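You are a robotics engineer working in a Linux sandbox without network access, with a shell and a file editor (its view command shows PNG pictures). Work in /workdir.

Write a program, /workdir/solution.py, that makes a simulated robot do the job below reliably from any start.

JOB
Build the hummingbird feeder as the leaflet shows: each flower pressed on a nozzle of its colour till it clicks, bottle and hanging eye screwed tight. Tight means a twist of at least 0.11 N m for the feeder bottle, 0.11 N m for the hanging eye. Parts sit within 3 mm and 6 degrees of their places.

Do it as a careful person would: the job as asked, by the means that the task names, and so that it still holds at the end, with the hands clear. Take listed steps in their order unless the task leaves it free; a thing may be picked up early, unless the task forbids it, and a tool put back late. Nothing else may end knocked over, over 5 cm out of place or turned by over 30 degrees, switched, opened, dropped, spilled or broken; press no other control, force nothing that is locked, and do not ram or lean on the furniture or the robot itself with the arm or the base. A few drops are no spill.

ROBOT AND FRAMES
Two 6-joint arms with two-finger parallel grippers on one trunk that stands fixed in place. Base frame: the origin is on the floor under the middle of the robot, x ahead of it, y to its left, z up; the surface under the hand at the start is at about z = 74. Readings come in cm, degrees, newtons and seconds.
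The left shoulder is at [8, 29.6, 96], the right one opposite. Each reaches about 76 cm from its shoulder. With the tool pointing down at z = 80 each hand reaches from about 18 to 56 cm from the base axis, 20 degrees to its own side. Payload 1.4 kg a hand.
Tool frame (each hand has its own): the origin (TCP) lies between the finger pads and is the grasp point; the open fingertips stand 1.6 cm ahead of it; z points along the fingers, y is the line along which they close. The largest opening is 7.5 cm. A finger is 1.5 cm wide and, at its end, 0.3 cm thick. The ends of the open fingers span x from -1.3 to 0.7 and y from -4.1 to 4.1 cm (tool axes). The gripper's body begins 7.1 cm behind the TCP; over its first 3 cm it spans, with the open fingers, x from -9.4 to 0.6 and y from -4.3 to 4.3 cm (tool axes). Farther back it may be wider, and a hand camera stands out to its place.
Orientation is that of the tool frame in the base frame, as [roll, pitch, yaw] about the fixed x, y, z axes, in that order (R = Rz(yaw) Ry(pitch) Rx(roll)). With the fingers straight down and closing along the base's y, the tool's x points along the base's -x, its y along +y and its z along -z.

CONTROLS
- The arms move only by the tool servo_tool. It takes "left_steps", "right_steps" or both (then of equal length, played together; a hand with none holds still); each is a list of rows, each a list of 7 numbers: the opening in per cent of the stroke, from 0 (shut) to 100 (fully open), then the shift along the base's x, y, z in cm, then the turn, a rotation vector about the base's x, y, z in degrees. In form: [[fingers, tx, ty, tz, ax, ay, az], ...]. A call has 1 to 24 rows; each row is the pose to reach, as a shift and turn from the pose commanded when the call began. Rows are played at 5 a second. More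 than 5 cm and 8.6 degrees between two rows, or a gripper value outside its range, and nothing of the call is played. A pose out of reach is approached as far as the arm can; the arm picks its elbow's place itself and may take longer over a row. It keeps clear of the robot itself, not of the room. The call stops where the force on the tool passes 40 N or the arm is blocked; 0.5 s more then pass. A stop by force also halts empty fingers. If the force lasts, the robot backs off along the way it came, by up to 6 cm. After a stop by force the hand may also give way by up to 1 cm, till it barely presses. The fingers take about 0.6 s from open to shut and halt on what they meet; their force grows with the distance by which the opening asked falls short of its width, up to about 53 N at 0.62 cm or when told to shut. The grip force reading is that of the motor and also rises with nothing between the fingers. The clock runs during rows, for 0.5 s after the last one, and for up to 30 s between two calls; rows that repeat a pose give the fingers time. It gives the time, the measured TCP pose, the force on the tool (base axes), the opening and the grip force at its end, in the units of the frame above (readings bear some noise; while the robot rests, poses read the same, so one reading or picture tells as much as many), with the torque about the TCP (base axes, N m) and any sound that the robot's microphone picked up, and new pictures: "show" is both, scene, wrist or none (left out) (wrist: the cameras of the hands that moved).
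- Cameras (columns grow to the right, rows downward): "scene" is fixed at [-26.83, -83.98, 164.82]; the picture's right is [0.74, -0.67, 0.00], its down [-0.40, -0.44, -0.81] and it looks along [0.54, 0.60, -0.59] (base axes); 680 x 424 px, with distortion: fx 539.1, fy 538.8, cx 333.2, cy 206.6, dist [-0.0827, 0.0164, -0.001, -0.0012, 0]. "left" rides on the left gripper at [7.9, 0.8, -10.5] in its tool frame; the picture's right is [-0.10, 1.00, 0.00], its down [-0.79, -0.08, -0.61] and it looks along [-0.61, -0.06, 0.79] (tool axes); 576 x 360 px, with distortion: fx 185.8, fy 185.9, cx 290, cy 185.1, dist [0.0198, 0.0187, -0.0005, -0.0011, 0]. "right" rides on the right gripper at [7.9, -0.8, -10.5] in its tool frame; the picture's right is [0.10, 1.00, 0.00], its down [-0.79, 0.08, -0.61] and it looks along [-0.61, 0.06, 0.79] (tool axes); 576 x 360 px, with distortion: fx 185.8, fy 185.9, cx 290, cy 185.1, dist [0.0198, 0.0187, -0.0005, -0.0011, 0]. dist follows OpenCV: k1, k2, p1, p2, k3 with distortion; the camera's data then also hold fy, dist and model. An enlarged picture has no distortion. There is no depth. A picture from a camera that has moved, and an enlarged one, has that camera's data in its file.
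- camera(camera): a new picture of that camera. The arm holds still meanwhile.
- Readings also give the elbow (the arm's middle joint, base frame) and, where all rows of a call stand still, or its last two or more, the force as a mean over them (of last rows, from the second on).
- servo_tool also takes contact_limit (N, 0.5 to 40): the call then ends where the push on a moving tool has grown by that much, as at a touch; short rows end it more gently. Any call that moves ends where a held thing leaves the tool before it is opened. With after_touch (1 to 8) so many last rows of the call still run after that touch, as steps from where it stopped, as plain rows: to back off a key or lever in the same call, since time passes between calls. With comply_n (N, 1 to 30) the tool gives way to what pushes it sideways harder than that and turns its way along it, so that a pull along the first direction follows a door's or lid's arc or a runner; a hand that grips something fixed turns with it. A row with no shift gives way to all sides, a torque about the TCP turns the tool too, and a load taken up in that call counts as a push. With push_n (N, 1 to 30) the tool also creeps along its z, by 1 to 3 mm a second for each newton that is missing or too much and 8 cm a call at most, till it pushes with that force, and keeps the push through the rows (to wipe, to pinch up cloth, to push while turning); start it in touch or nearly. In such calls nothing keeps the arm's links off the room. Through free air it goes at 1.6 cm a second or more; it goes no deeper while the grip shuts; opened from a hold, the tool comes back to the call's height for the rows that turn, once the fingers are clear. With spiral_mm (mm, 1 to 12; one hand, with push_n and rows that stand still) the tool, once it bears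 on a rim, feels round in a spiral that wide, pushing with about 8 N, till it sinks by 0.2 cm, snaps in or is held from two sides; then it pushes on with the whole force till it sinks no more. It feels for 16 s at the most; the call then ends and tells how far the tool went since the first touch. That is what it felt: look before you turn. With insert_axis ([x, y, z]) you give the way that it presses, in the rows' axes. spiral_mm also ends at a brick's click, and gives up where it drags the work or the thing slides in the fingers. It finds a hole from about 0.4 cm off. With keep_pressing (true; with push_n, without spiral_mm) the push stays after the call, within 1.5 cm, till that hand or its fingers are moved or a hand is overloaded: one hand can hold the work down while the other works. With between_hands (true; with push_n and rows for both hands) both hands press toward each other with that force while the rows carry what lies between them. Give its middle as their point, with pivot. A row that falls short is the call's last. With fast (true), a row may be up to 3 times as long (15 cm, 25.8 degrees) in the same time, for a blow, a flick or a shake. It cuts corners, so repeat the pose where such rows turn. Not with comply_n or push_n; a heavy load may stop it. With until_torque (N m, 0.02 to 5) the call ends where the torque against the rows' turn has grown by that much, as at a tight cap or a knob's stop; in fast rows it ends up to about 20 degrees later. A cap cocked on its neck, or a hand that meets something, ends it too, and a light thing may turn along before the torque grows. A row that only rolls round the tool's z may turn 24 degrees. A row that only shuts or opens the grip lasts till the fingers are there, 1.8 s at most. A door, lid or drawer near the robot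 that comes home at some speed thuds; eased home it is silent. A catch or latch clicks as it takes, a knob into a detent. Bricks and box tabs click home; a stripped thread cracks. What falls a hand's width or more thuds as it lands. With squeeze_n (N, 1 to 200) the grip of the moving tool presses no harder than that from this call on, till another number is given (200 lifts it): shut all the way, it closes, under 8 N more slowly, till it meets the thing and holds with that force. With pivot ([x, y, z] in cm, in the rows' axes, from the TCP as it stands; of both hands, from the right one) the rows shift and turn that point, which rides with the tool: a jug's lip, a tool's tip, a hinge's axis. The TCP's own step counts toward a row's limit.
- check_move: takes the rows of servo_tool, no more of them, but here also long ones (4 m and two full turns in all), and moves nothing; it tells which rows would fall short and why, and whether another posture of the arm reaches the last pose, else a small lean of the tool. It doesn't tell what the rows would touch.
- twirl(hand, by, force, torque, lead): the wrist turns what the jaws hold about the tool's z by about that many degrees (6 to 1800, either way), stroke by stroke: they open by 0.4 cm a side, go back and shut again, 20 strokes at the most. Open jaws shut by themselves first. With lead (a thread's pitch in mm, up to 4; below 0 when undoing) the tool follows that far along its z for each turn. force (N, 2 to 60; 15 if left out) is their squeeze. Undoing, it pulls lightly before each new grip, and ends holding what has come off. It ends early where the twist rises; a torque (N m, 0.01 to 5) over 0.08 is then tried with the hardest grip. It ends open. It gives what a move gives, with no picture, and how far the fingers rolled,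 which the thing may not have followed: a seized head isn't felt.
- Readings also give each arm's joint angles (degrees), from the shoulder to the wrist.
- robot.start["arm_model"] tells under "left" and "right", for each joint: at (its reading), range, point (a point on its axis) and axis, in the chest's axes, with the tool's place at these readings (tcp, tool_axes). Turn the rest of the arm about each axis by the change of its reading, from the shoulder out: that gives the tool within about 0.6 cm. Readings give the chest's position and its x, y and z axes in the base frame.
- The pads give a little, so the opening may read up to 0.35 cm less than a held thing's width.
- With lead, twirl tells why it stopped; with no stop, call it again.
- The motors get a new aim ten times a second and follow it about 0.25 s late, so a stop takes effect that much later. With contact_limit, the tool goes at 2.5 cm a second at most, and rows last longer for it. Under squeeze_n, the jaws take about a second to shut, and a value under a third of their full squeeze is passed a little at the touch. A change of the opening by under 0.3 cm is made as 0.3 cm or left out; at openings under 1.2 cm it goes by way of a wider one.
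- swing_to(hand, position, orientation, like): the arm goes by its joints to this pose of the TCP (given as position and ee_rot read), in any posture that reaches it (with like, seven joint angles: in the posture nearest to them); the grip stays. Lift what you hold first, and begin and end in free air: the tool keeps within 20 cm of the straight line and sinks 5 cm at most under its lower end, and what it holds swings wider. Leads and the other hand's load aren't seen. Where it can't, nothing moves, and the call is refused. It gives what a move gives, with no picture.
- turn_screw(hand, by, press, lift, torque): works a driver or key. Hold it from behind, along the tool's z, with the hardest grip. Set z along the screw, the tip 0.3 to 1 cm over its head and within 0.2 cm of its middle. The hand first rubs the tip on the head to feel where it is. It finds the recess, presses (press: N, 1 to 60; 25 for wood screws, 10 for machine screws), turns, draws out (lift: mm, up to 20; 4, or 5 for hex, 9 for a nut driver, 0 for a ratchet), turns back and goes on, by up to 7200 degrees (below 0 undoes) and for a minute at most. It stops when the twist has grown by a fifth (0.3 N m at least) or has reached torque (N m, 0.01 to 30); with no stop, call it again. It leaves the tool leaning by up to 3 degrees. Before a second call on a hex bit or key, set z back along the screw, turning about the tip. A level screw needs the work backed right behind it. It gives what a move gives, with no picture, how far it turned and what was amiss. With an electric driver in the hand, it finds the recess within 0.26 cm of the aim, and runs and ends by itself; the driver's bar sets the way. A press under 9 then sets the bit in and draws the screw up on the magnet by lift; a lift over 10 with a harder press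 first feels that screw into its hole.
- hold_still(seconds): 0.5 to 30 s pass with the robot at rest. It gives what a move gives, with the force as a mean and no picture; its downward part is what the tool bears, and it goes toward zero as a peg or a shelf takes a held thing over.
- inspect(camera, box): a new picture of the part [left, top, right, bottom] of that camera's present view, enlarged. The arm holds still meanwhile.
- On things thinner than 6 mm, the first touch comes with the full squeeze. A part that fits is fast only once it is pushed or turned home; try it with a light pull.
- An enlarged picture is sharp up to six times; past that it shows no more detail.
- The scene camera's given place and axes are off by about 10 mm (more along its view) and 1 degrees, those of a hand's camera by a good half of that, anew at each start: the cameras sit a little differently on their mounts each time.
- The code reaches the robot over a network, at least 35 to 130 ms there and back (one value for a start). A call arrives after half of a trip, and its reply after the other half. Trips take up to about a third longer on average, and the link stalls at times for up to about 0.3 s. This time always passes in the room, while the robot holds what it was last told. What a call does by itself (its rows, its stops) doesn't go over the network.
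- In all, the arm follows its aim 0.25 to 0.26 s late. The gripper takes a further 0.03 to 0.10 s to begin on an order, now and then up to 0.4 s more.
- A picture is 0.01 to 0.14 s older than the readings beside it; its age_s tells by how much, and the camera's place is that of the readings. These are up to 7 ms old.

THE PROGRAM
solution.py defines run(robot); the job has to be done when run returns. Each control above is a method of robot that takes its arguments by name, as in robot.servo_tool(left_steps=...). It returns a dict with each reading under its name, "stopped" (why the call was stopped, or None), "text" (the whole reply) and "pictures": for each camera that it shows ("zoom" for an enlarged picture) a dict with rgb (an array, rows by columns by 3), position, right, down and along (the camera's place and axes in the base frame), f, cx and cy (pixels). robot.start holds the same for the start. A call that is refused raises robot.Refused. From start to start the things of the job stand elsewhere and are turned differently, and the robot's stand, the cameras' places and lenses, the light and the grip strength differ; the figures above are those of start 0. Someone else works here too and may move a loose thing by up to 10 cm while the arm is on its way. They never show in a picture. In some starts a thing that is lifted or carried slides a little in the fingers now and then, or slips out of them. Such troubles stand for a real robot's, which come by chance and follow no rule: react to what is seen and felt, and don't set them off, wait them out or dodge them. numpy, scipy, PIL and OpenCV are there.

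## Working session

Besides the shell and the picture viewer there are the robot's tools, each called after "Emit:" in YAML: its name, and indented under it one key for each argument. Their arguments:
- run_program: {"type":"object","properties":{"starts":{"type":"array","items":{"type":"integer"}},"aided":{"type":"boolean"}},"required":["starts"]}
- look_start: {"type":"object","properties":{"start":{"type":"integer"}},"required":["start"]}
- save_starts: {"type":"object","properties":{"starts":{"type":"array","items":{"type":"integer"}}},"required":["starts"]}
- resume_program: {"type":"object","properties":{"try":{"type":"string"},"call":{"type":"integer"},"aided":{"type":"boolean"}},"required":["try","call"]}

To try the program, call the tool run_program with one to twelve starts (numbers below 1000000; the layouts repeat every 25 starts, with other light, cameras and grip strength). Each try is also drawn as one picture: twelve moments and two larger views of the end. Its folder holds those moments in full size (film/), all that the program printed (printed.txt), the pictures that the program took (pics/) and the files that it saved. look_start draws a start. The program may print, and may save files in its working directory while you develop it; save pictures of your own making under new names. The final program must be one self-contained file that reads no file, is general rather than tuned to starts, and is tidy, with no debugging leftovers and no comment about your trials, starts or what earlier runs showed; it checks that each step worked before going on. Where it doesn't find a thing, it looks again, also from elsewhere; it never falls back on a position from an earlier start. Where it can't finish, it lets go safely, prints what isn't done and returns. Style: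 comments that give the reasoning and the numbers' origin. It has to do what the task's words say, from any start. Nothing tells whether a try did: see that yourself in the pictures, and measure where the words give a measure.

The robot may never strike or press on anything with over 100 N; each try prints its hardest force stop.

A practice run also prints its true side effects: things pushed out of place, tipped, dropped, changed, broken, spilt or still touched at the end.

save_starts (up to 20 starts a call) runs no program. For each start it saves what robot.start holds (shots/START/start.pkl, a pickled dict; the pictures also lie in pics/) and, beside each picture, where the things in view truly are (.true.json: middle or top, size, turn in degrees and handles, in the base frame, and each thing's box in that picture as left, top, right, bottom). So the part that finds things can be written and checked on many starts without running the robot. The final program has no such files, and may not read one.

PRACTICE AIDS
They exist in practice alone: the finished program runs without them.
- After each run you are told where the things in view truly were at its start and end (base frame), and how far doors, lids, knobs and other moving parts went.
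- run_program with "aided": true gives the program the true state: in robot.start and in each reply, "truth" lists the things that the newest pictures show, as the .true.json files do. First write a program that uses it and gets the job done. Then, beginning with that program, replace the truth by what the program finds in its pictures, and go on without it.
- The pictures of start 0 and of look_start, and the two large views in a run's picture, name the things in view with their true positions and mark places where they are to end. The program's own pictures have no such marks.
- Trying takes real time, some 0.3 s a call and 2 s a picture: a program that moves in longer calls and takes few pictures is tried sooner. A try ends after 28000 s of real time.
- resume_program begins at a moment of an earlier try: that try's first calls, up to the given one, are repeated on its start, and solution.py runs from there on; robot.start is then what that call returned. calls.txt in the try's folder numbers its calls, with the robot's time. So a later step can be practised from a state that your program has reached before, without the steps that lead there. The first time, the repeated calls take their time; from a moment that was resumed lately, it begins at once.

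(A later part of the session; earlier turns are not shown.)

Emit:
run_program:
  starts: [375,376,377,378,379,380,381,382,383,384,385,386]
  aided: true

```text
start 375: the program ran to its end; ended at 1191 s after 742 calls; force stops 0; side effects: none; picture: runs/049_start375/film.png
truly, at the start (base frame, cm): feeder basin middle [38.7, 4.9, 76.7], turned 156.0 degrees; feeder cover middle [63.2, 15.6, 74.9], turned -13.0 degrees; rain hood middle [45.3, -20.0, 75.7], turned -130.0 degrees; ant cup middle [36.1, -39.9, 75.0], turned -93.0 degrees; yellow feeder flower middle [45.0, 56.8, 75.0], turned -57.0 degrees; white feeder flower middle [45.2, 45.6, 75.0], turned -168.0 degrees; yellow feeder flower middle [38.5, 47.5, 75.0], turned 39.0 degrees; white feeder flower middle [44.2, 38.9, 75.0], turned -29.0 degrees; yellow feeder flower middle [58.6, 44.0, 75.0], turned 159.0 degrees; white feeder flower middle [76.9, 33.6, 75.0], turned -88.0 degrees; feeder bottle middle [64.3, -22.4, 76.8], turned 136.0 degrees; hanging eye middle [59.1, -10.8, 74.9], turned -77.0 degrees
truly, at the end (base frame, cm): feeder basin middle [29.5, -9.2, 76.7], turned -176.0 degrees; feeder cover middle [29.4, -9.2, 77.5], turned 18.0 degrees; rain hood middle [29.4, -9.3, 90.5], turned -16.0 degrees; ant cup middle [29.5, -9.3, 93.2], turned 52.0 degrees; yellow feeder flower middle [34.0, -7.6, 78.0], turned -98.0 degrees; white feeder flower middle [30.4, -4.4, 78.0], turned -72.0 degrees; yellow feeder flower middle [25.7, -5.9, 78.0], turned -15.0 degrees; white feeder flower middle [24.7, -10.7, 78.0], turned -47.0 degrees; yellow feeder flower middle [28.4, -14.0, 78.0], turned 101.0 degrees; white feeder flower middle [33.1, -12.4, 78.0],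 turned -179.0 degrees; feeder bottle middle [29.5, -9.2, 86.7], turned 30.0 degrees; hanging eye middle [29.5, -9.2, 96.2], turned -65.0 degrees; corner post middle [40.3, -84.4, 80.3], turned 0.0 degrees; corner post middle [45.5, -84.4, 80.3], turned -90.0 degrees
END left: [] calls 742 clock 1190.6
stat {'route': [62.0, 6.0], 'servo_tool': [504.0, 2738.0], 'inspect': [148.0, 188.0], 'fit': [995.0, 69.0], 'camera': [90.0, 126.0]} real 3170

start 376: the program ran to its end; ended at 1063 s after 670 calls; force stops 0; side effects: none; picture: runs/049_start376/film.png
truly, at the start (base frame, cm): feeder basin middle [62.2, -7.7, 76.7], turned -106.0 degrees; feeder cover middle [63.9, 15.2, 74.9], turned 158.0 degrees; rain hood middle [61.2, -27.7, 75.7], turned -99.0 degrees; ant cup middle [45.8, -34.8, 75.0], turned -55.0 degrees; yellow feeder flower middle [35.8, 11.2, 75.0], turned -41.0 degrees; white feeder flower middle [50.1, 17.3, 75.0], turned -37.0 degrees; yellow feeder flower middle [52.2, 8.2, 75.0], turned 4.0 degrees; white feeder flower middle [55.3, 32.7, 75.0], turned -81.0 degrees; yellow feeder flower middle [62.6, 35.7, 75.0], turned 91.0 degrees; white feeder flower middle [53.9, 42.4, 75.0], turned 50.0 degrees; feeder bottle middle [37.6, -3.7, 76.8], turned -157.0 degrees; hanging eye middle [45.3, -15.1, 74.9], turned 149.0 degrees
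truly, at the end (base frame, cm): feeder basin middle [30.6, -8.4, 76.7], turned -86.0 degrees; feeder cover middle [30.7, -8.4, 77.5], turned 102.0 degrees; rain hood middle [30.7, -8.4, 90.5], turned 116.0 degrees; ant cup middle [30.6, -8.4, 93.2], turned 86.0 degrees; yellow feeder flower middle [29.7, -3.6, 78.0], turned -62.0 degrees; white feeder flower middle [34.4, -5.2, 78.0], turned -113.0 degrees; yellow feeder flower middle [35.4, -10.0, 78.0], turned -93.0 degrees; white feeder flower middle [31.7, -13.2, 78.0], turned -121.0 degrees; yellow feeder flower middle [27.0, -11.7, 78.0], turned -47.0 degrees; white feeder flower middle [26.0, -6.9, 78.0], turned -39.0 degrees; feeder bottle middle [30.6, -8.4, 86.7], turned -69.0 degrees; hanging eye middle [30.6, -8.4, 96.2], turned -67.0 degrees
END left: [] calls 670 clock 1062.4
stat {'route': [63.0, 6.0], 'servo_tool': [440.0, 2543.0], 'inspect': [146.0, 178.0], 'fit': [1027.0, 85.0], 'camera': [84.0, 105.0]} real 2965

start 377: the program ran to its end; ended at 1243 s after 794 calls; force stops 0; side effects: none; picture: runs/049_start377/film.png
truly, at the start (base frame, cm): feeder basin middle [43.0, -6.8, 76.7], turned 4.0 degrees; feeder cover middle [41.7, 10.9, 74.9], turned 177.0 degrees; rain hood middle [74.2, -31.1, 75.7], turned 179.0 degrees; ant cup middle [38.2, -21.2, 75.0], turned -99.0 degrees; yellow feeder flower middle [50.8, 22.6, 75.0], turned 18.0 degrees; white feeder flower middle [68.2, 5.8, 75.0], turned -26.0 degrees; yellow feeder flower middle [54.4, 28.5, 75.0], turned -79.0 degrees; white feeder flower middle [73.0, 27.0, 75.0], turned 163.0 degrees; yellow feeder flower middle [75.5, 4.5, 75.0], turned -94.0 degrees; white feeder flower middle [42.0,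 30.0, 75.0], turned -72.0 degrees; feeder bottle middle [55.7, -24.4, 76.8], turned -29.0 degrees; hanging eye middle [58.9, -5.2, 74.9], turned 68.0 degrees; table football ball middle [55.7, -38.2, 76.3], turned 45.0 degrees; small wooden dish middle [55.7, -38.7, 75.4], turned -124.0 degrees
truly, at the end (base frame, cm): feeder basin middle [29.5, -8.3, 76.7], turned -85.0 degrees; feeder cover middle [29.5, -8.3, 77.5], turned 22.0 degrees; rain hood middle [29.5, -8.3, 90.5], turned -43.0 degrees; ant cup middle [29.5, -8.3, 93.2], turned 17.0 degrees; yellow feeder flower middle [34.0, -6.4, 78.0], turned -120.0 degrees; white feeder flower middle [25.0, -10.1, 78.0], turned -122.0 degrees; yellow feeder flower middle [25.6, -5.3, 78.0], turned 108.0 degrees; white feeder flower middle [30.2, -3.4, 78.0], turned 6.0 degrees; feeder bottle middle [29.5, -8.3, 86.7], turned -71.0 degrees; hanging eye middle [29.5, -8.3, 96.2], turned 117.0 degrees
END left: [] calls 794 clock 1243.0
stat {'route': [75.0, 8.0], 'servo_tool': [530.0, 2803.0], 'inspect': [168.0, 204.0], 'fit': [1011.0, 65.0], 'camera': [96.0, 115.0]} real 3249

start 378: the program ran to its end; ended at 1003 s after 617 calls; force stops 0; side effects: none; picture: runs/049_start378/film.png
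truly, at the start (base frame, cm): feeder basin middle [61.8, -6.8, 76.7], turned 103.0 degrees; feeder cover middle [25.2, 13.7, 74.9], turned 97.0 degrees; rain hood middle [58.2, -29.1, 75.7], turned 145.0 degrees; ant cup middle [45.5, -15.5, 75.0], turned -95.0 degrees; yellow feeder flower middle [55.3, 17.5, 75.0], turned 125.0 degrees; white feeder flower middle [49.1, 18.7, 75.0], turned 147.0 degrees; yellow feeder flower middle [35.0, 26.9, 75.0], turned 122.0 degrees; white feeder flower middle [48.7, 29.5, 75.0], turned 0.0 degrees; yellow feeder flower middle [62.1, 24.2, 75.0], turned -54.0 degrees; white feeder flower middle [63.5, 31.5, 75.0], turned -48.0 degrees; feeder bottle middle [39.1, 1.2, 76.8], turned 7.0 degrees; hanging eye middle [43.4, -23.2, 74.9], turned 13.0 degrees
truly, at the end (base frame, cm): feeder basin middle [30.0, -8.6, 76.7], turned 91.0 degrees; feeder cover middle [29.9, -8.6, 77.5], turned 122.0 degrees; rain hood middle [30.0, -8.5, 90.5], turned 148.0 degrees; ant cup middle [30.0, -8.6, 93.2], turned 109.0 degrees; yellow feeder flower middle [34.8, -8.4, 78.0], turned -9.0 degrees; white feeder flower middle [25.0, -8.8, 78.0], turned 46.0 degrees; yellow feeder flower middle [27.3, -4.5, 78.0], turned 63.0 degrees; white feeder flower middle [32.1, -4.3, 78.0], turned -92.0 degrees; yellow feeder flower middle [27.6, -13.0, 78.0], turned -130.0 degrees; white feeder flower middle [32.5, -12.8, 78.0], turned -62.0 degrees; feeder bottle middle [30.0, -8.6, 86.7], turned -73.0 degrees; hanging eye middle [30.0, -8.6, 96.2], turned -66.0 degrees; table football ball middle [52.7, -51.7, 76.3], turned 50.0 degrees; small wooden dish middle [52.7, -52.1, 75.4], turned -119.0 degrees
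END left: [] calls 617 clock 1003.0
stat {'route': [57.0, 8.0], 'servo_tool': [412.0, 2296.0], 'inspect': [130.0, 176.0], 'fit': [1071.0, 82.0], 'camera': [75.0, 96.0]} real 2699

start 379: the program ran to its end; ended at 1106 s after 686 calls; force stops 0; side effects: none; picture: runs/049_start379/film.png
truly, at the start (base frame, cm): feeder basin middle [51.1, -4.9, 76.7], turned -92.0 degrees; feeder cover middle [45.2, 17.6, 74.9], turned -79.0 degrees; rain hood middle [53.6, -23.8, 75.7], turned 177.0 degrees; ant cup middle [30.3, -45.2, 75.0], turned 130.0 degrees; yellow feeder flower middle [38.7, 4.5, 75.0], turned 105.0 degrees; white feeder flower middle [54.0, 43.7, 75.0], turned -56.0 degrees; yellow feeder flower middle [68.9, 37.1, 75.0], turned 170.0 degrees; white feeder flower middle [63.4, 7.8, 75.0], turned -9.0 degrees; yellow feeder flower middle [56.6, 26.1, 75.0], turned -1.0 degrees; white feeder flower middle [62.2, 13.0, 75.0], turned 3.0 degrees; feeder bottle middle [30.0, -3.2, 76.8], turned -94.0 degrees; hanging eye middle [44.1, -45.9, 74.9], turned 167.0 degrees
truly, at the end (base frame, cm): feeder basin middle [31.0, -7.9, 76.7], turned 179.0 degrees; feeder cover middle [31.1, -7.9, 77.5], turned -149.0 degrees; rain hood middle [31.0, -7.8, 90.5], turned 8.0 degrees; ant cup middle [31.0, -7.8, 93.2], turned 92.0 degrees; yellow feeder flower middle [31.1, -3.0, 78.0], turned 90.0 degrees; white feeder flower middle [31.2, -12.8, 78.0], turned -121.0 degrees; yellow feeder flower middle [35.4, -10.3, 78.0], turned 121.0 degrees; white feeder flower middle [35.3, -5.4, 78.0], turned -5.0 degrees; yellow feeder flower middle [26.9, -10.4, 78.0], turned 149.0 degrees; white feeder flower middle [26.8, -5.5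, 78.0], turned -24.0 degrees; feeder bottle middle [31.0, -7.9, 86.7], turned 148.0 degrees; hanging eye middle [31.0, -7.9, 96.2], turned -70.0 degrees; table football ball middle [53.9, -49.8, 76.3], turned 61.0 degrees
END left: [] calls 686 clock 1106.1
stat {'route': [63.0, 8.0], 'servo_tool': [456.0, 2700.0], 'inspect': [147.0, 204.0], 'fit': [945.0, 64.0], 'camera': [83.0, 107.0]} real 3127

start 380: the program ran to its end; ended at 1070 s after 656 calls; force stops 0; side effects: none; picture: runs/049_start380/film.png
truly, at the start (base frame, cm): feeder basin middle [61.2, -4.2, 76.7], turned 86.0 degrees; feeder cover middle [53.9, 34.1, 74.9], turned 80.0 degrees; rain hood middle [59.6, -23.8, 75.7], turned -88.0 degrees; ant cup middle [30.5, -40.3, 75.0], turned -118.0 degrees; yellow feeder flower middle [35.4, 11.4, 75.0], turned -21.0 degrees; white feeder flower middle [29.4, 40.2, 75.0], turned -134.0 degrees; yellow feeder flower middle [37.5, 34.5, 75.0], turned 133.0 degrees; white feeder flower middle [49.5, 52.0, 75.0], turned -120.0 degrees; yellow feeder flower middle [48.8, 21.1, 75.0], turned -90.0 degrees; white feeder flower middle [64.3, 17.9, 75.0], turned -41.0 degrees; feeder bottle middle [43.0, 7.3, 76.8], turned 145.0 degrees; hanging eye middle [45.3, -11.4, 74.9], turned 129.0 degrees; table football ball middle [54.6, -37.1, 76.3], turned 80.0 degrees; small wooden dish middle [54.9, -37.5, 75.4], turned -89.0 degrees
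truly, at the end (base frame, cm): feeder basin middle [29.6, -8.9, 76.7], turned 94.0 degrees; feeder cover middle [29.6, -9.0, 77.5], turned 60.0 degrees; rain hood middle [29.6, -8.9, 90.5], turned 155.0 degrees; ant cup middle [29.6, -8.9, 93.2], turned 115.0 degrees; yellow feeder flower middle [32.1, -13.2, 78.0], turned 168.0 degrees; white feeder flower middle [27.1, -4.8, 78.0], turned 142.0 degrees; yellow feeder flower middle [32.0, -4.7, 78.0], turned 10.0 degrees; white feeder flower middle [27.2, -13.2, 78.0], turned 136.0 degrees; yellow feeder flower middle [24.7, -9.0, 78.0], turned -155.0 degrees; white feeder flower middle [34.5, -8.9, 78.0], turned -75.0 degrees; feeder bottle middle [29.6, -8.9, 86.7], turned -95.0 degrees; hanging eye middle [29.6, -8.9, 96.2], turned -68.0 degrees; corner post middle [40.3, -84.4, 80.3], turned 0.0 degrees; corner post middle [45.5, -84.4, 80.3], turned -90.0 degrees
END left: [] calls 656 clock 1070.3
stat {'route': [63.0, 6.0], 'servo_tool': [440.0, 2505.0], 'inspect': [136.0, 179.0], 'fit': [985.0, 84.0], 'camera': [80.0, 107.0]} real 2927

start 381: the program ran to its end; ended at 1118 s after 659 calls; force stops 0; side effects: none; picture: runs/049_start381/film.png
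truly, at the start (base frame, cm): feeder basin middle [44.9, -8.2, 76.7], turned 62.0 degrees; feeder cover middle [60.9, 18.3, 74.9], turned 101.0 degrees; rain hood middle [61.2, -33.7, 75.7], turned -153.0 degrees; ant cup middle [48.8, -40.1, 75.0], turned 78.0 degrees; yellow feeder flower middle [66.7, 30.2, 75.0], turned 81.0 degrees; white feeder flower middle [49.5, 31.7, 75.0], turned 103.0 degrees; yellow feeder flower middle [49.4, 15.8, 75.0], turned 14.0 degrees; white feeder flower middle [30.6, 37.4, 75.0], turned 125.0 degrees; yellow feeder flower middle [47.5, 24.7, 75.0], turned 106.0 degrees; white feeder flower middle [56.4, 47.7, 75.0], turned -52.0 degrees; feeder bottle middle [39.7, -38.9, 76.8], turned -16.0 degrees; hanging eye middle [45.1, -23.8, 74.9], turned 4.0 degrees; table football ball middle [62.2, -48.5, 76.3], turned 70.0 degrees; small wooden dish middle [62.4, -48.9, 75.4], turned -99.0 degrees
truly, at the end (base frame, cm): feeder basin middle [30.4, -9.1, 76.7], turned 70.0 degrees; feeder cover middle [30.5, -9.1, 77.5], turned 57.0 degrees; rain hood middle [30.4, -9.1, 90.5], turned 59.0 degrees; ant cup middle [30.5, -9.1, 93.2], turned -129.0 degrees; yellow feeder flower middle [25.6, -8.8, 78.0], turned 56.0 degrees; white feeder flower middle [35.4, -9.3, 78.0], turned 135.0 degrees; yellow feeder flower middle [32.7, -13.4, 78.0], turned -35.0 degrees; white feeder flower middle [28.3, -4.7, 78.0], turned 67.0 degrees; yellow feeder flower middle [33.1, -5.0, 78.0], turned 6.0 degrees; white feeder flower middle [27.8, -13.2, 78.0], turned -145.0 degrees; feeder bottle middle [30.4, -9.1, 86.7], turned 8.0 degrees; hanging eye middle [30.4, -9.1, 96.2], turned -69.0 degrees
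END left: [] calls 659 clock 1117.7
stat {'route': [57.0, 9.0], 'servo_tool': [438.0, 2649.0], 'inspect': [141.0, 193.0], 'fit': [902.0, 72.0], 'camera': [80.0, 115.0]} real 3082

start 382: the program ran to its end; ended at 1123 s after 699 calls; force stops 0; side effects: none; picture: runs/049_start382/film.png
truly, at the start (base frame, cm): feeder basin middle [46.3, -11.7, 76.7], turned 175.0 degrees; feeder cover middle [39.0, 10.6, 74.9], turned -145.0 degrees; rain hood middle [68.1, -31.3, 75.7], turned 6.0 degrees; ant cup middle [52.1, -49.5, 75.0], turned 6.0 degrees; yellow feeder flower middle [58.2, 17.6, 75.0], turned 16.0 degrees; white feeder flower middle [53.0, 4.4, 75.0], turned -59.0 degrees; yellow feeder flower middle [66.0, -3.7, 75.0], turned 115.0 degrees; white feeder flower middle [50.4, 25.5, 75.0], turned 174.0 degrees; yellow feeder flower middle [71.7, 1.5, 75.0], turned 171.0 degrees; white feeder flower middle [49.1, 33.1, 75.0], turned -163.0 degrees; feeder bottle middle [45.6, -37.8, 76.8], turned -160.0 degrees; hanging eye middle [65.6, -20.0, 74.9], turned -110.0 degrees
truly, at the end (base frame, cm): feeder basin middle [30.4, -8.5, 76.7], turned 121.0 degrees; feeder cover middle [30.3, -8.5, 77.5], turned 89.0 degrees; rain hood middle [30.4, -8.5, 90.5], turned 153.0 degrees; ant cup middle [30.3, -8.5, 93.2], turned 173.0 degrees; yellow feeder flower middle [30.4, -3.6, 78.0], turned 35.0 degrees; white feeder flower middle [30.2, -13.4, 78.0], turned -169.0 degrees; yellow feeder flower middle [34.5, -11.1, 78.0], turned 107.0 degrees; white feeder flower middle [26.1, -6.0, 78.0], turned 11.0 degrees; yellow feeder flower middle [26.0, -10.9, 78.0], turned 39.0 degrees; white feeder flower middle [34.6,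 -6.2, 78.0], turned 49.0 degrees; feeder bottle middle [30.4, -8.5, 86.7], turned -133.0 degrees; hanging eye middle [30.4, -8.5, 96.2], turned -67.0 degrees
END left: [] calls 699 clock 1123.2
stat {'route': [64.0, 7.0], 'servo_tool': [468.0, 2696.0], 'inspect': [146.0, 185.0], 'fit': [944.0, 66.0], 'camera': [85.0, 108.0]} real 3109

start 383: the program ran to its end; ended at 1170 s after 715 calls; force stops 0; side effects: none; picture: runs/049_start383/film.png
truly, at the start (base frame, cm): feeder basin middle [60.8, -3.9, 76.7], turned -176.0 degrees; feeder cover middle [54.4, 16.6, 74.9], turned 69.0 degrees; rain hood middle [58.7, -23.7, 75.7], turned -90.0 degrees; ant cup middle [29.8, -33.6, 75.0], turned 44.0 degrees; yellow feeder flower middle [68.9, 8.9, 75.0], turned -8.0 degrees; white feeder flower middle [32.4, 31.2, 75.0], turned 135.0 degrees; yellow feeder flower middle [23.5, 31.1, 75.0], turned 162.0 degrees; white feeder flower middle [48.1, 47.3, 75.0], turned -146.0 degrees; yellow feeder flower middle [41.8, 5.3, 75.0], turned 110.0 degrees; white feeder flower middle [52.1, 38.1, 75.0], turned 31.0 degrees; feeder bottle middle [41.9, -7.1, 76.8], turned -52.0 degrees; hanging eye middle [39.6, -45.7, 74.9], turned -89.0 degrees
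truly, at the end (base frame, cm): feeder basin middle [29.9, -7.2, 76.7], turned 87.0 degrees; feeder cover middle [29.9, -7.2, 77.5], turned -124.0 degrees; rain hood middle [29.9, -7.2, 90.5], turned 3.0 degrees; ant cup middle [29.8, -7.2, 93.2], turned 76.0 degrees; yellow feeder flower middle [27.1, -11.2, 78.0], turned -98.0 degrees; white feeder flower middle [32.0, -11.6, 78.0], turned -77.0 degrees; yellow feeder flower middle [34.7, -7.5, 78.0], turned 38.0 degrees; white feeder flower middle [25.0, -6.8, 78.0], turned 29.0 degrees; yellow feeder flower middle [27.7, -2.8, 78.0], turned -59.0 degrees; white feeder flower middle [32.6, -3.1, 78.0], turned 155.0 degrees; feeder bottle middle [29.9, -7.2, 86.7], turned -96.0 degrees; hanging eye middle [29.9, -7.2, 96.2], turned 111.0 degrees; table football ball middle [50.7, -43.7, 76.3], turned 100.0 degrees; small wooden dish middle [51.1, -44.0, 75.4], turned -68.0 degrees
END left: [] calls 715 clock 1169.6
stat {'route': [70.0, 8.0], 'servo_tool': [482.0, 2797.0], 'inspect': [146.0, 189.0], 'fit': [1172.0, 76.0], 'camera': [87.0, 106.0]} real 3225

start 384: the program ran to its end; ended at 1170 s after 713 calls; force stops 0; side effects: none; picture: runs/049_start384/film.png
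truly, at the start (base frame, cm): feeder basin middle [47.9, -17.1, 76.7], turned -90.0 degrees; feeder cover middle [37.9, 2.7, 74.9], turned -100.0 degrees; rain hood middle [61.1, -41.6, 75.7], turned -99.0 degrees; ant cup middle [32.1, -23.2, 75.0], turned -47.0 degrees; yellow feeder flower middle [43.5, 21.8, 75.0], turned -154.0 degrees; white feeder flower middle [41.2, 32.2, 75.0], turned -60.0 degrees; yellow feeder flower middle [53.3, 7.1, 75.0], turned -143.0 degrees; white feeder flower middle [65.8, 10.7, 75.0], turned -33.0 degrees; yellow feeder flower middle [64.2, -6.6, 75.0], turned 110.0 degrees; white feeder flower middle [59.7, 24.6, 75.0], turned 33.0 degrees; feeder bottle middle [44.2, -30.4, 76.8], turned 50.0 degrees; hanging eye middle [35.2, -45.2, 74.9], turned -10.0 degrees; table football ball middle [44.5, -46.5, 76.3], turned 80.0 degrees; small wooden dish middle [44.8, -46.9, 75.4], turned -89.0 degrees; folded yellow t-shirt middle [42.5, 77.5, 77.1], turned -89.0 degrees; folded yellow t-shirt middle [43.5, 77.9, 75.0], turned -91.0 degrees
truly, at the end (base frame, cm): feeder basin middle [32.1, -9.9, 76.7], turned -76.0 degrees; feeder cover middle [32.1, -9.8, 77.5], turned -107.0 degrees; rain hood middle [32.1, -9.9, 90.5], turned 128.0 degrees; ant cup middle [32.1, -10.0, 93.2], turned 151.0 degrees; yellow feeder flower middle [28.8, -6.3, 78.0], turned 144.0 degrees; white feeder flower middle [33.6, -5.2, 78.0], turned -152.0 degrees; yellow feeder flower middle [36.9, -8.8, 78.0], turned -24.0 degrees; white feeder flower middle [27.3, -10.9, 78.0], turned -119.0 degrees; yellow feeder flower middle [30.7, -14.5, 78.0], turned 64.0 degrees; white feeder flower middle [35.4, -13.4, 78.0], turned -50.0 degrees; feeder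 bottle middle [32.1, -9.9, 86.7], turned -4.0 degrees; hanging eye middle [32.1, -9.9, 96.2], turned -67.0 degrees; table football ball middle [44.5, -46.5, 76.3], turned 80.0 degrees; small wooden dish middle [44.8, -46.9, 75.4], turned -89.0 degrees
END left: [] calls 713 clock 1169.6
stat {'route': [65.0, 6.0], 'servo_tool': [484.0, 2764.0], 'inspect': [145.0, 176.0], 'fit': [932.0, 68.0], 'camera': [84.0, 103.0]} real 3162

start 385: the program ran to its end; ended at 1178 s after 711 calls; force stops 0; side effects: none; picture: runs/049_start385/film.png
truly, at the start (base frame, cm): feeder basin middle [34.2, 1.1, 76.7], turned -49.0 degrees; feeder cover middle [63.6, 5.3, 74.9], turned 80.0 degrees; rain hood middle [63.2, -15.2, 75.7], turned -91.0 degrees; ant cup middle [42.8, -22.2, 75.0], turned -12.0 degrees; yellow feeder flower middle [58.8, 18.0, 75.0], turned -136.0 degrees; white feeder flower middle [32.9, 17.4, 75.0], turned -37.0 degrees; yellow feeder flower middle [56.0, 31.7, 75.0], turned 20.0 degrees; white feeder flower middle [28.5, 37.0, 75.0], turned 98.0 degrees; yellow feeder flower middle [50.8, 41.0, 75.0], turned -179.0 degrees; white feeder flower middle [67.6, 35.3, 75.0], turned 25.0 degrees; feeder bottle middle [38.5, -34.3, 76.8], turned 39.0 degrees; hanging eye middle [51.7, -10.0, 74.9], turned -126.0 degrees
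truly, at the end (base frame, cm): feeder basin middle [30.0, -8.4, 76.7], turned -22.0 degrees; feeder cover middle [30.1, -8.4, 77.5], turned 80.0 degrees; rain hood middle [30.1, -8.5, 90.5], turned 142.0 degrees; ant cup middle [30.0, -8.5, 93.2], turned 159.0 degrees; yellow feeder flower middle [25.5, -10.1, 78.0], turned 3.0 degrees; white feeder flower middle [34.7, -6.8, 78.0], turned 54.0 degrees; yellow feeder flower middle [33.8, -11.6, 78.0], turned 8.0 degrees; white feeder flower middle [26.4, -5.2, 78.0], turned 18.0 degrees; yellow feeder flower middle [31.0, -3.6, 78.0], turned 98.0 degrees; white feeder flower middle [29.2, -13.2, 78.0], turned -21.0 degrees; feeder bottle middle [30.0, -8.4, 86.7], turned 68.0 degrees; hanging eye middle [30.0, -8.4, 96.2], turned -68.0 degrees; corner post middle [40.3, -84.4, 80.3], turned 0.0 degrees
END left: [] calls 711 clock 1177.7
stat {'route': [61.0, 6.0], 'servo_tool': [477.0, 2687.0], 'inspect': [149.0, 195.0], 'fit': [944.0, 74.0], 'camera': [85.0, 106.0]} real 3111

start 386: the program ran to its end; ended at 1103 s after 671 calls; force stops 0; side effects: none; picture: runs/049_start386/film.png
truly, at the start (base frame, cm): feeder basin middle [38.1, -2.0, 76.7], turned 98.0 degrees; feeder cover middle [59.1, -5.6, 74.9], turned -139.0 degrees; rain hood middle [69.1, -41.7, 75.7], turned 175.0 degrees; ant cup middle [51.8, -40.9, 75.0], turned -108.0 degrees; yellow feeder flower middle [48.9, 29.3, 75.0], turned 145.0 degrees; white feeder flower middle [37.8, 34.1, 75.0], turned -48.0 degrees; yellow feeder flower middle [61.3, 18.7, 75.0], turned 61.0 degrees; white feeder flower middle [58.1, 25.1, 75.0], turned -35.0 degrees; yellow feeder flower middle [41.6, 18.7, 75.0], turned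 -102.0 degrees; white feeder flower middle [60.3, 9.6, 75.0], turned 97.0 degrees; feeder bottle middle [48.7, -25.6, 76.8], turned 10.0 degrees; hanging eye middle [42.7, -16.6, 74.9], turned -151.0 degrees; table football ball middle [55.3, -53.2, 76.3], turned 115.0 degrees; small wooden dish middle [55.8, -53.3, 75.4], turned -54.0 degrees
truly, at the end (base frame, cm): feeder basin middle [28.3, -7.5, 76.7], turned 146.0 degrees; feeder cover middle [28.2, -7.5, 77.5], turned 50.0 degrees; rain hood middle [28.3, -7.4, 90.5], turned -32.0 degrees; ant cup middle [28.3, -7.5, 93.2], turned -1.0 degrees; yellow feeder flower middle [31.4, -3.8, 78.0], turned -141.0 degrees; white feeder flower middle [26.5, -2.9, 78.0], turned -115.0 degrees; yellow feeder flower middle [29.9, -12.1, 78.0], turned 52.0 degrees; white feeder flower middle [25.1, -11.3, 78.0], turned -174.0 degrees; yellow feeder flower middle [23.4, -6.7, 78.0], turned -57.0 degrees; white feeder flower middle [33.1, -8.4, 78.0], turned 130.0 degrees; feeder bottle middle [28.3, -7.5, 86.7], turned 139.0 degrees; hanging eye middle [28.3, -7.5, 96.2], turned -62.0 degrees; folded yellow t-shirt middle [42.5, 82.5, 77.1], turned -89.0 degrees; table football ball middle [55.3, -53.2, 76.3], turned 115.0 degrees
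END left: [] calls 671 clock 1102.3
stat {'route': [63.0, 7.0], 'servo_tool': [454.0, 2729.0], 'inspect': [137.0, 189.0], 'fit': [972.0, 68.0], 'camera': [80.0, 107.0]} real 3142
```

```bash
cd /workdir; dev/tb 049 150 | grep -v "shove right False\|^END" | awk '/== /{n=0} n++<16'; grep -c "snap" runs/049_start377/log.txt; grep "press_on" runs/049_start377/log.txt | cut -c1-120
```

```text
== 049_start375
   [273] servo_tool stopped in row 5 (left hand): the held thing left the tool; the commanded pose is now the measured one {}
white flower 3: the left hand was stopped: stopped in row 5 (left hand): the held thing left the tool; the commanded pose is now the measured one
  [277] draw left white flower  
white flower 3: the white flower is not where it was
  [289] draw left white flower  
white flower 3: the white flower is not where it was
  [499] tighten right bottle basin twist 0.200
hanging eye: the hanging eye cannot be brought to its place as it is held
  [580] put_away right
  [734] tighten right hanging eye bottle twist 0.190
== 049_start376
yellow flower 2: the yellow flower cannot be brought to its place as it is held
  [142] put_away left
  [444] tighten right bottle basin twist 0.210
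  [662] tighten right hanging eye bottle twist 0.190
== 049_start377
  [240] press_on left    False off[-0.22  0.06  0.75] F[-1.0, 1.1, 9.0] 
  [249] press_on left    False off[-0.26  0.27  0.75] F[-0.5, -0.1, 9.0] 
  [258] press_on left    False off[-0.14  0.14  0.74] F[-0.2, 1.6, 9.3] 
  [538] tighten right bottle basin twist 0.165
ant cup: the ant cup is not where it was
  [666] shove left False way[ 1.95 -0.97  0.  ]
  [786] tighten right hanging eye bottle twist 0.210
== 049_start378
  [330] shove left False way[ 0.48 -1.05  0.  ]
  [416] tighten right bottle basin twist 0.175
  [609] tighten right hanging eye bottle twist 0.175
== 049_start379
  [466] tighten right bottle basin twist 0.180
  [492] slip_on right    False off[-0.02  0.19  4.44] F[1.9, 2.4, 9.7] 
  [678] tighten right hanging eye bottle twist 0.210
== 049_start380
  cover turned 86
bottle: the bottle is not where it was
  [339] shove left False way[ 0.54 -0.27  0.  ]
  [422] tighten right bottle basin twist 0.170
  [452] slip_on right    False off[-0.1   0.08  4.55] F[0.3, -2.0, 10.9] 
  [648] tighten right hanging eye bottle twist 0.180
== 049_start381
  [444] tighten right bottle basin twist 0.190
  [651] tighten right hanging eye bottle twist 0.160
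== 049_start382
  cover turned 83
   [186] servo_tool stopped in row 10 (left hand): the held thing left the tool; the commanded pose is now the measured one {}
yellow flower 3: the left hand was stopped: stopped in row 10 (left hand): the held thing left the tool; the commanded pose is now the measured one
  [190] draw left yellow flower  
yellow flower 3: the yellow flower is not where it was
  [483] tighten right bottle basin twist 0.160
  [691] tighten right hanging eye bottle twist 0.210
== 049_start383
   [85] servo_tool stopped in row 6 (left hand): the held thing left the tool; the commanded pose is now the measured one {}
cover: the cover has left the left hand
   [100] servo_tool stopped in row 24 (left hand): the held thing left the tool; the commanded pose is now the measured one {}
cover: the cover has left the left hand
  [473] tighten right bottle basin twist 0.200
   [492] servo_tool stopped in row 6 (right hand): the held thing left the tool; the commanded pose is now the measured one {}
hood: the hood has left the right hand
  [706] tighten right hanging eye bottle twist 0.230
== 049_start384
bottle: the bottle is not where it was
  [493] tighten right bottle basin twist 0.220
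  [704] tighten right hanging eye bottle twist 0.200
== 049_start385
  [118] press_on left    False off[-0.23  0.05  0.78] F[2.1, -1.1, 9.5] 
white flower 3: the fingers met something beside the white flower
  [485] tighten right bottle basin twist 0.165
  [595] shove left False way[ 1.   -0.16  0.  ]
  [703] tighten right hanging eye bottle twist 0.160
== 049_start386
yellow flower 1: the yellow flower is not where it was
  [429] tighten right bottle basin twist 0.200
  [663] tighten right hanging eye bottle twist 0.200
12
  [113] press_on left    True off[-0.05  0.1  -0.15] F[-1.3, 3.0, 11.0] 
  [143] press_on left    True off[-0.23  0.21 -0.31] F[1.1, -4.1, 16.3] 
  [215] press_on left    True off[-0.15  0.34 -0.32] F[-3.5, 3.5, 11.4] 
  [240] press_on left    False off[-0.22  0.06  0.75] F[-1.0, 1.1, 9.0] 
  [249] press_on left    False off[-0.26  0.27  0.75] F[-0.5, -0.1, 9.0] 
  [258] press_on left    False off[-0.14  0.14  0.74] F[-0.2, 1.6, 9.3] 
  [268] press_on left    True off[-0.29 -0.07 -0.19] F[-2.4, 6.1, 10.4] 
  [327] press_on left    True off[-0.07  0.26 -0.38] F[0.5, -2.0, 17.8] 
  [379] press_on left    True off[-0.24  0.13 -0.14] F[2.4, -3.7, 12.1] 
```

```bash
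cd /workdir; ls runs/049_start377/ov | tail -3; ls runs/049_start377; cat dev/pm
```

```text
0790.jpg
0791.jpg
0792.jpg
calls.txt
cp_ant_cup.pkl
cp_basin.pkl
cp_bottle.pkl
cp_cover.pkl
cp_finding_the_parts.pkl
cp_hanging_eye.pkl
cp_hood.pkl
cp_white_flower_1.pkl
cp_white_flower_2.pkl
cp_white_flower_3.pkl
cp_yellow_flower_1.pkl
cp_yellow_flower_2.pkl
cp_yellow_flower_3.pkl
film
film.png
lags.pkl
log.txt
ov
pics
printed.txt
shots.pkl
solution.py
#!/usr/bin/env python3
# pm cols width run:call,call ...
import sys,cv2,glob; sys.path.insert(0,'/workdir/dev')
from mont import mont
cols,w=int(sys.argv[1]),int(sys.argv[2]); ims=[]
for a in sys.argv[3:]:
    r,ns=a.split(':'); d=sorted(glob.glob(f'/workdir/runs/{r}*'))[-1]
    for n in ns.split(','):
        f=glob.glob(f'{d}/ov/{int(n):04d}.jpg')
        if f: ims.append(cv2.resize(cv2.imread(f[0]),(w,int(w*.625)),interpolation=cv2.INTER_AREA))
        else: print('none',r,n)
mont(ims,cols,'/workdir/pics/a.png')
```

```bash
cd /workdir; ls runs/049_start377/pics | tail -4; python3 - <<'E'
import glob,cv2,numpy as np
ims=[]
for s in range(375,387):
    fs=sorted(glob.glob(f'/workdir/runs/049_start{s}/pics/*.png'),key=lambda f:int(f.split('/')[-1].split('_')[0]))
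    im=cv2.imread(fs[-1]); h,w=im.shape[:2]; im=im[:,w//2-h//3:w//2+h//3]; im=cv2.resize(im,(260,390)); cv2.putText(im,str(s),(4,16),0,.55,(0,255,255),1); ims.append(im)
cv2.imwrite('/workdir/pics/a.png',np.vstack([np.hstack(ims[:6]),np.hstack(ims[6:])]))
E
```

```text
852_zoom.json
852_zoom.png
855_zoom.json
855_zoom.png
```

View /workdir/pics/a.png

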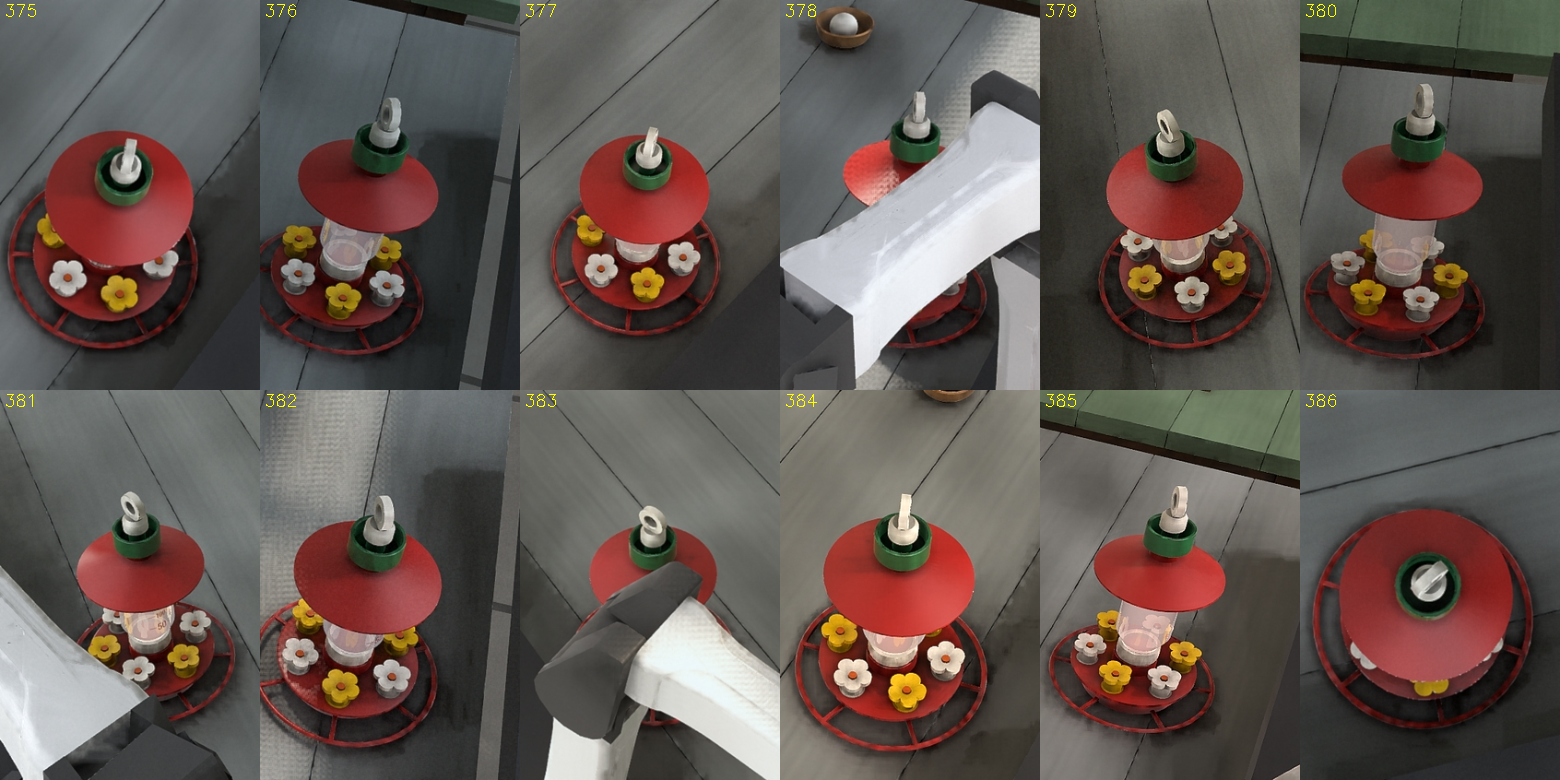

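```bash
cd /workdir; cp -r src dev/src_049; awk 'length>120{print FILENAME":"FNR":"length": "$0}' src/*.py
```

```text
src/20_shapes.py:150:122:              [Lathe(RED, [(6.33, 2.62), (5.93, 2.62), (4.5, .38), (1.6, .38), (1.6, 5.42), (0, 5.42)]), Lathe(RED, PERCH),
src/20_shapes.py:166:123:             Lathe(DARK_GREEN, [(1.9, 1.88), (1.9, .3), (.78, .3), (.78, 1.9)]), Lathe(DARK_GREEN, [(.44, 1.9), (.44, 0)])],
src/20_shapes.py:175:130: DISH = Part('dish', BROWN, [Lathe(BROWN, [(1.8, 0), (3, 1.2), (3.55, 2.8), (3.3, 2.8), (2.7, 1.3), (0, .5)]), Lathe(WHITE, BALL)],
src/20_shapes.py:205:123: HAND_BALLS = np.array([(*p, 1.3) for p in grid(np.linspace(-8.3, -.5, 5), np.linspace(-3.4, 3.4, 5), [-8.3, -10.3, -12.3])]
src/30_vision.py:84:121:         # In shade, white plastic and bare metal may be as grey as the table, or darker; even so, their rims mostly show.
src/35_search.py:74:131:         return Fit(view, part.solids, part.middle, T, doubt + rolling(part, T), others + [(solids, T @ U) for solids, U in riders])
src/40_beliefs.py:93:129:         self.found, self.rests, self.tracked = False, RESTS[part][-1:] if part in (BOTTLE, EYE) else [STANDING], part is not DISH
src/50_arm.py:139:125:         """The held thing has slipped out. It may stand between the fingers yet, so they are to leave it straight upwards."""
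src/60_bench.py:90:126:         things = [t for t in things if t.known and t.tracked and view.shows(view.pixels(t.middle), -3 * view.scale(t.middle))]
src/60_bench.py:119:124:         fits = np.array([unit((tints[ok] - tints[ok].mean(0)).ravel()) @ unit((expected[ok] - expected[ok].mean(0)).ravel())
src/60_bench.py:138:129:             view = self.picture(arm.camera, apply(arm.pose(), grid([-3, 1.5], [-opening / 2 - 2.5, opening / 2 + 2.5], [-2, 2])))
src/60_bench.py:157:128:         return np.vstack([np.zeros((0, 3))] + [apply(back @ t.pose(), t.part.skin) for t in self.things if arm in t.carriers()])
src/60_bench.py:201:122:             first = grow(trees[k % 2], np.clip(arches[k] if k < len(arches) else anywhere, JOINT_LOW + 1, JOINT_HIGH - 1))
src/65_survey.py:51:122:         """Believe that a thing is where the view seems to show it at T, in a rest unless it may lean on another thing."""
src/70_handling.py:86:123:     return [hand_axes(bearing + swing, tilt) @ rz(roll) for swing in range(-24, 25, 8) for tilt in tilts for roll in rolls]
src/70_handling.py:171:122:                 placing = taking and self.choose_seat(arm, thing, taking[1].held, taking[1].width, goal, most - taking[0])
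src/70_handling.py:336:126:         """Bring a standing flower nearer by the edge of a petal, as it tips over if it is drawn; false if there is no way."""
src/70_handling.py:337:132:         petals, gaps = apply(flower.pose(), PETAL_HEIGHT * UP), [(finger_points(PETAL_OPENINGS[0]), self.obstacles(None, [flower]))]
src/70_handling.py:341:132:             options = [([shifted(T, way + back) for way in (0, pull / 2, pull) for back in (0, -2.2 * T[:3, 2])], T) for T in poses]
src/80_assembly.py:144:122:             if thing in self.see_feeder(arm) + [thing for camera in (arm.camera, self.scene) if self.look(camera, thing)]:
src/80_assembly.py:173:132:         """Look at the cover from more places if the nozzles' colours have not been seen yet, as a flower is pressed on for good."""
src/80_assembly.py:241:122:         """Slide the feeder back to its site by the part that is held on its thread; false if it is there or cannot be."""
src/80_assembly.py:275:121:         """Set the part on the start of its thread and move it a little: if the thread has taken, the feeder comes along.
src/80_assembly.py:389:134:         flowers = [(f'{part.name} {k + 1}', self.fit_flower, part, k + 1) for part in (YELLOW_FLOWER, WHITE_FLOWER) for k in range(3)]
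src/80_assembly.py:390:137:         return [('finding the parts', self.survey), ('basin', self.place_basin), ('cover', self.stack, self.cover, self.basin), *flowers,
```

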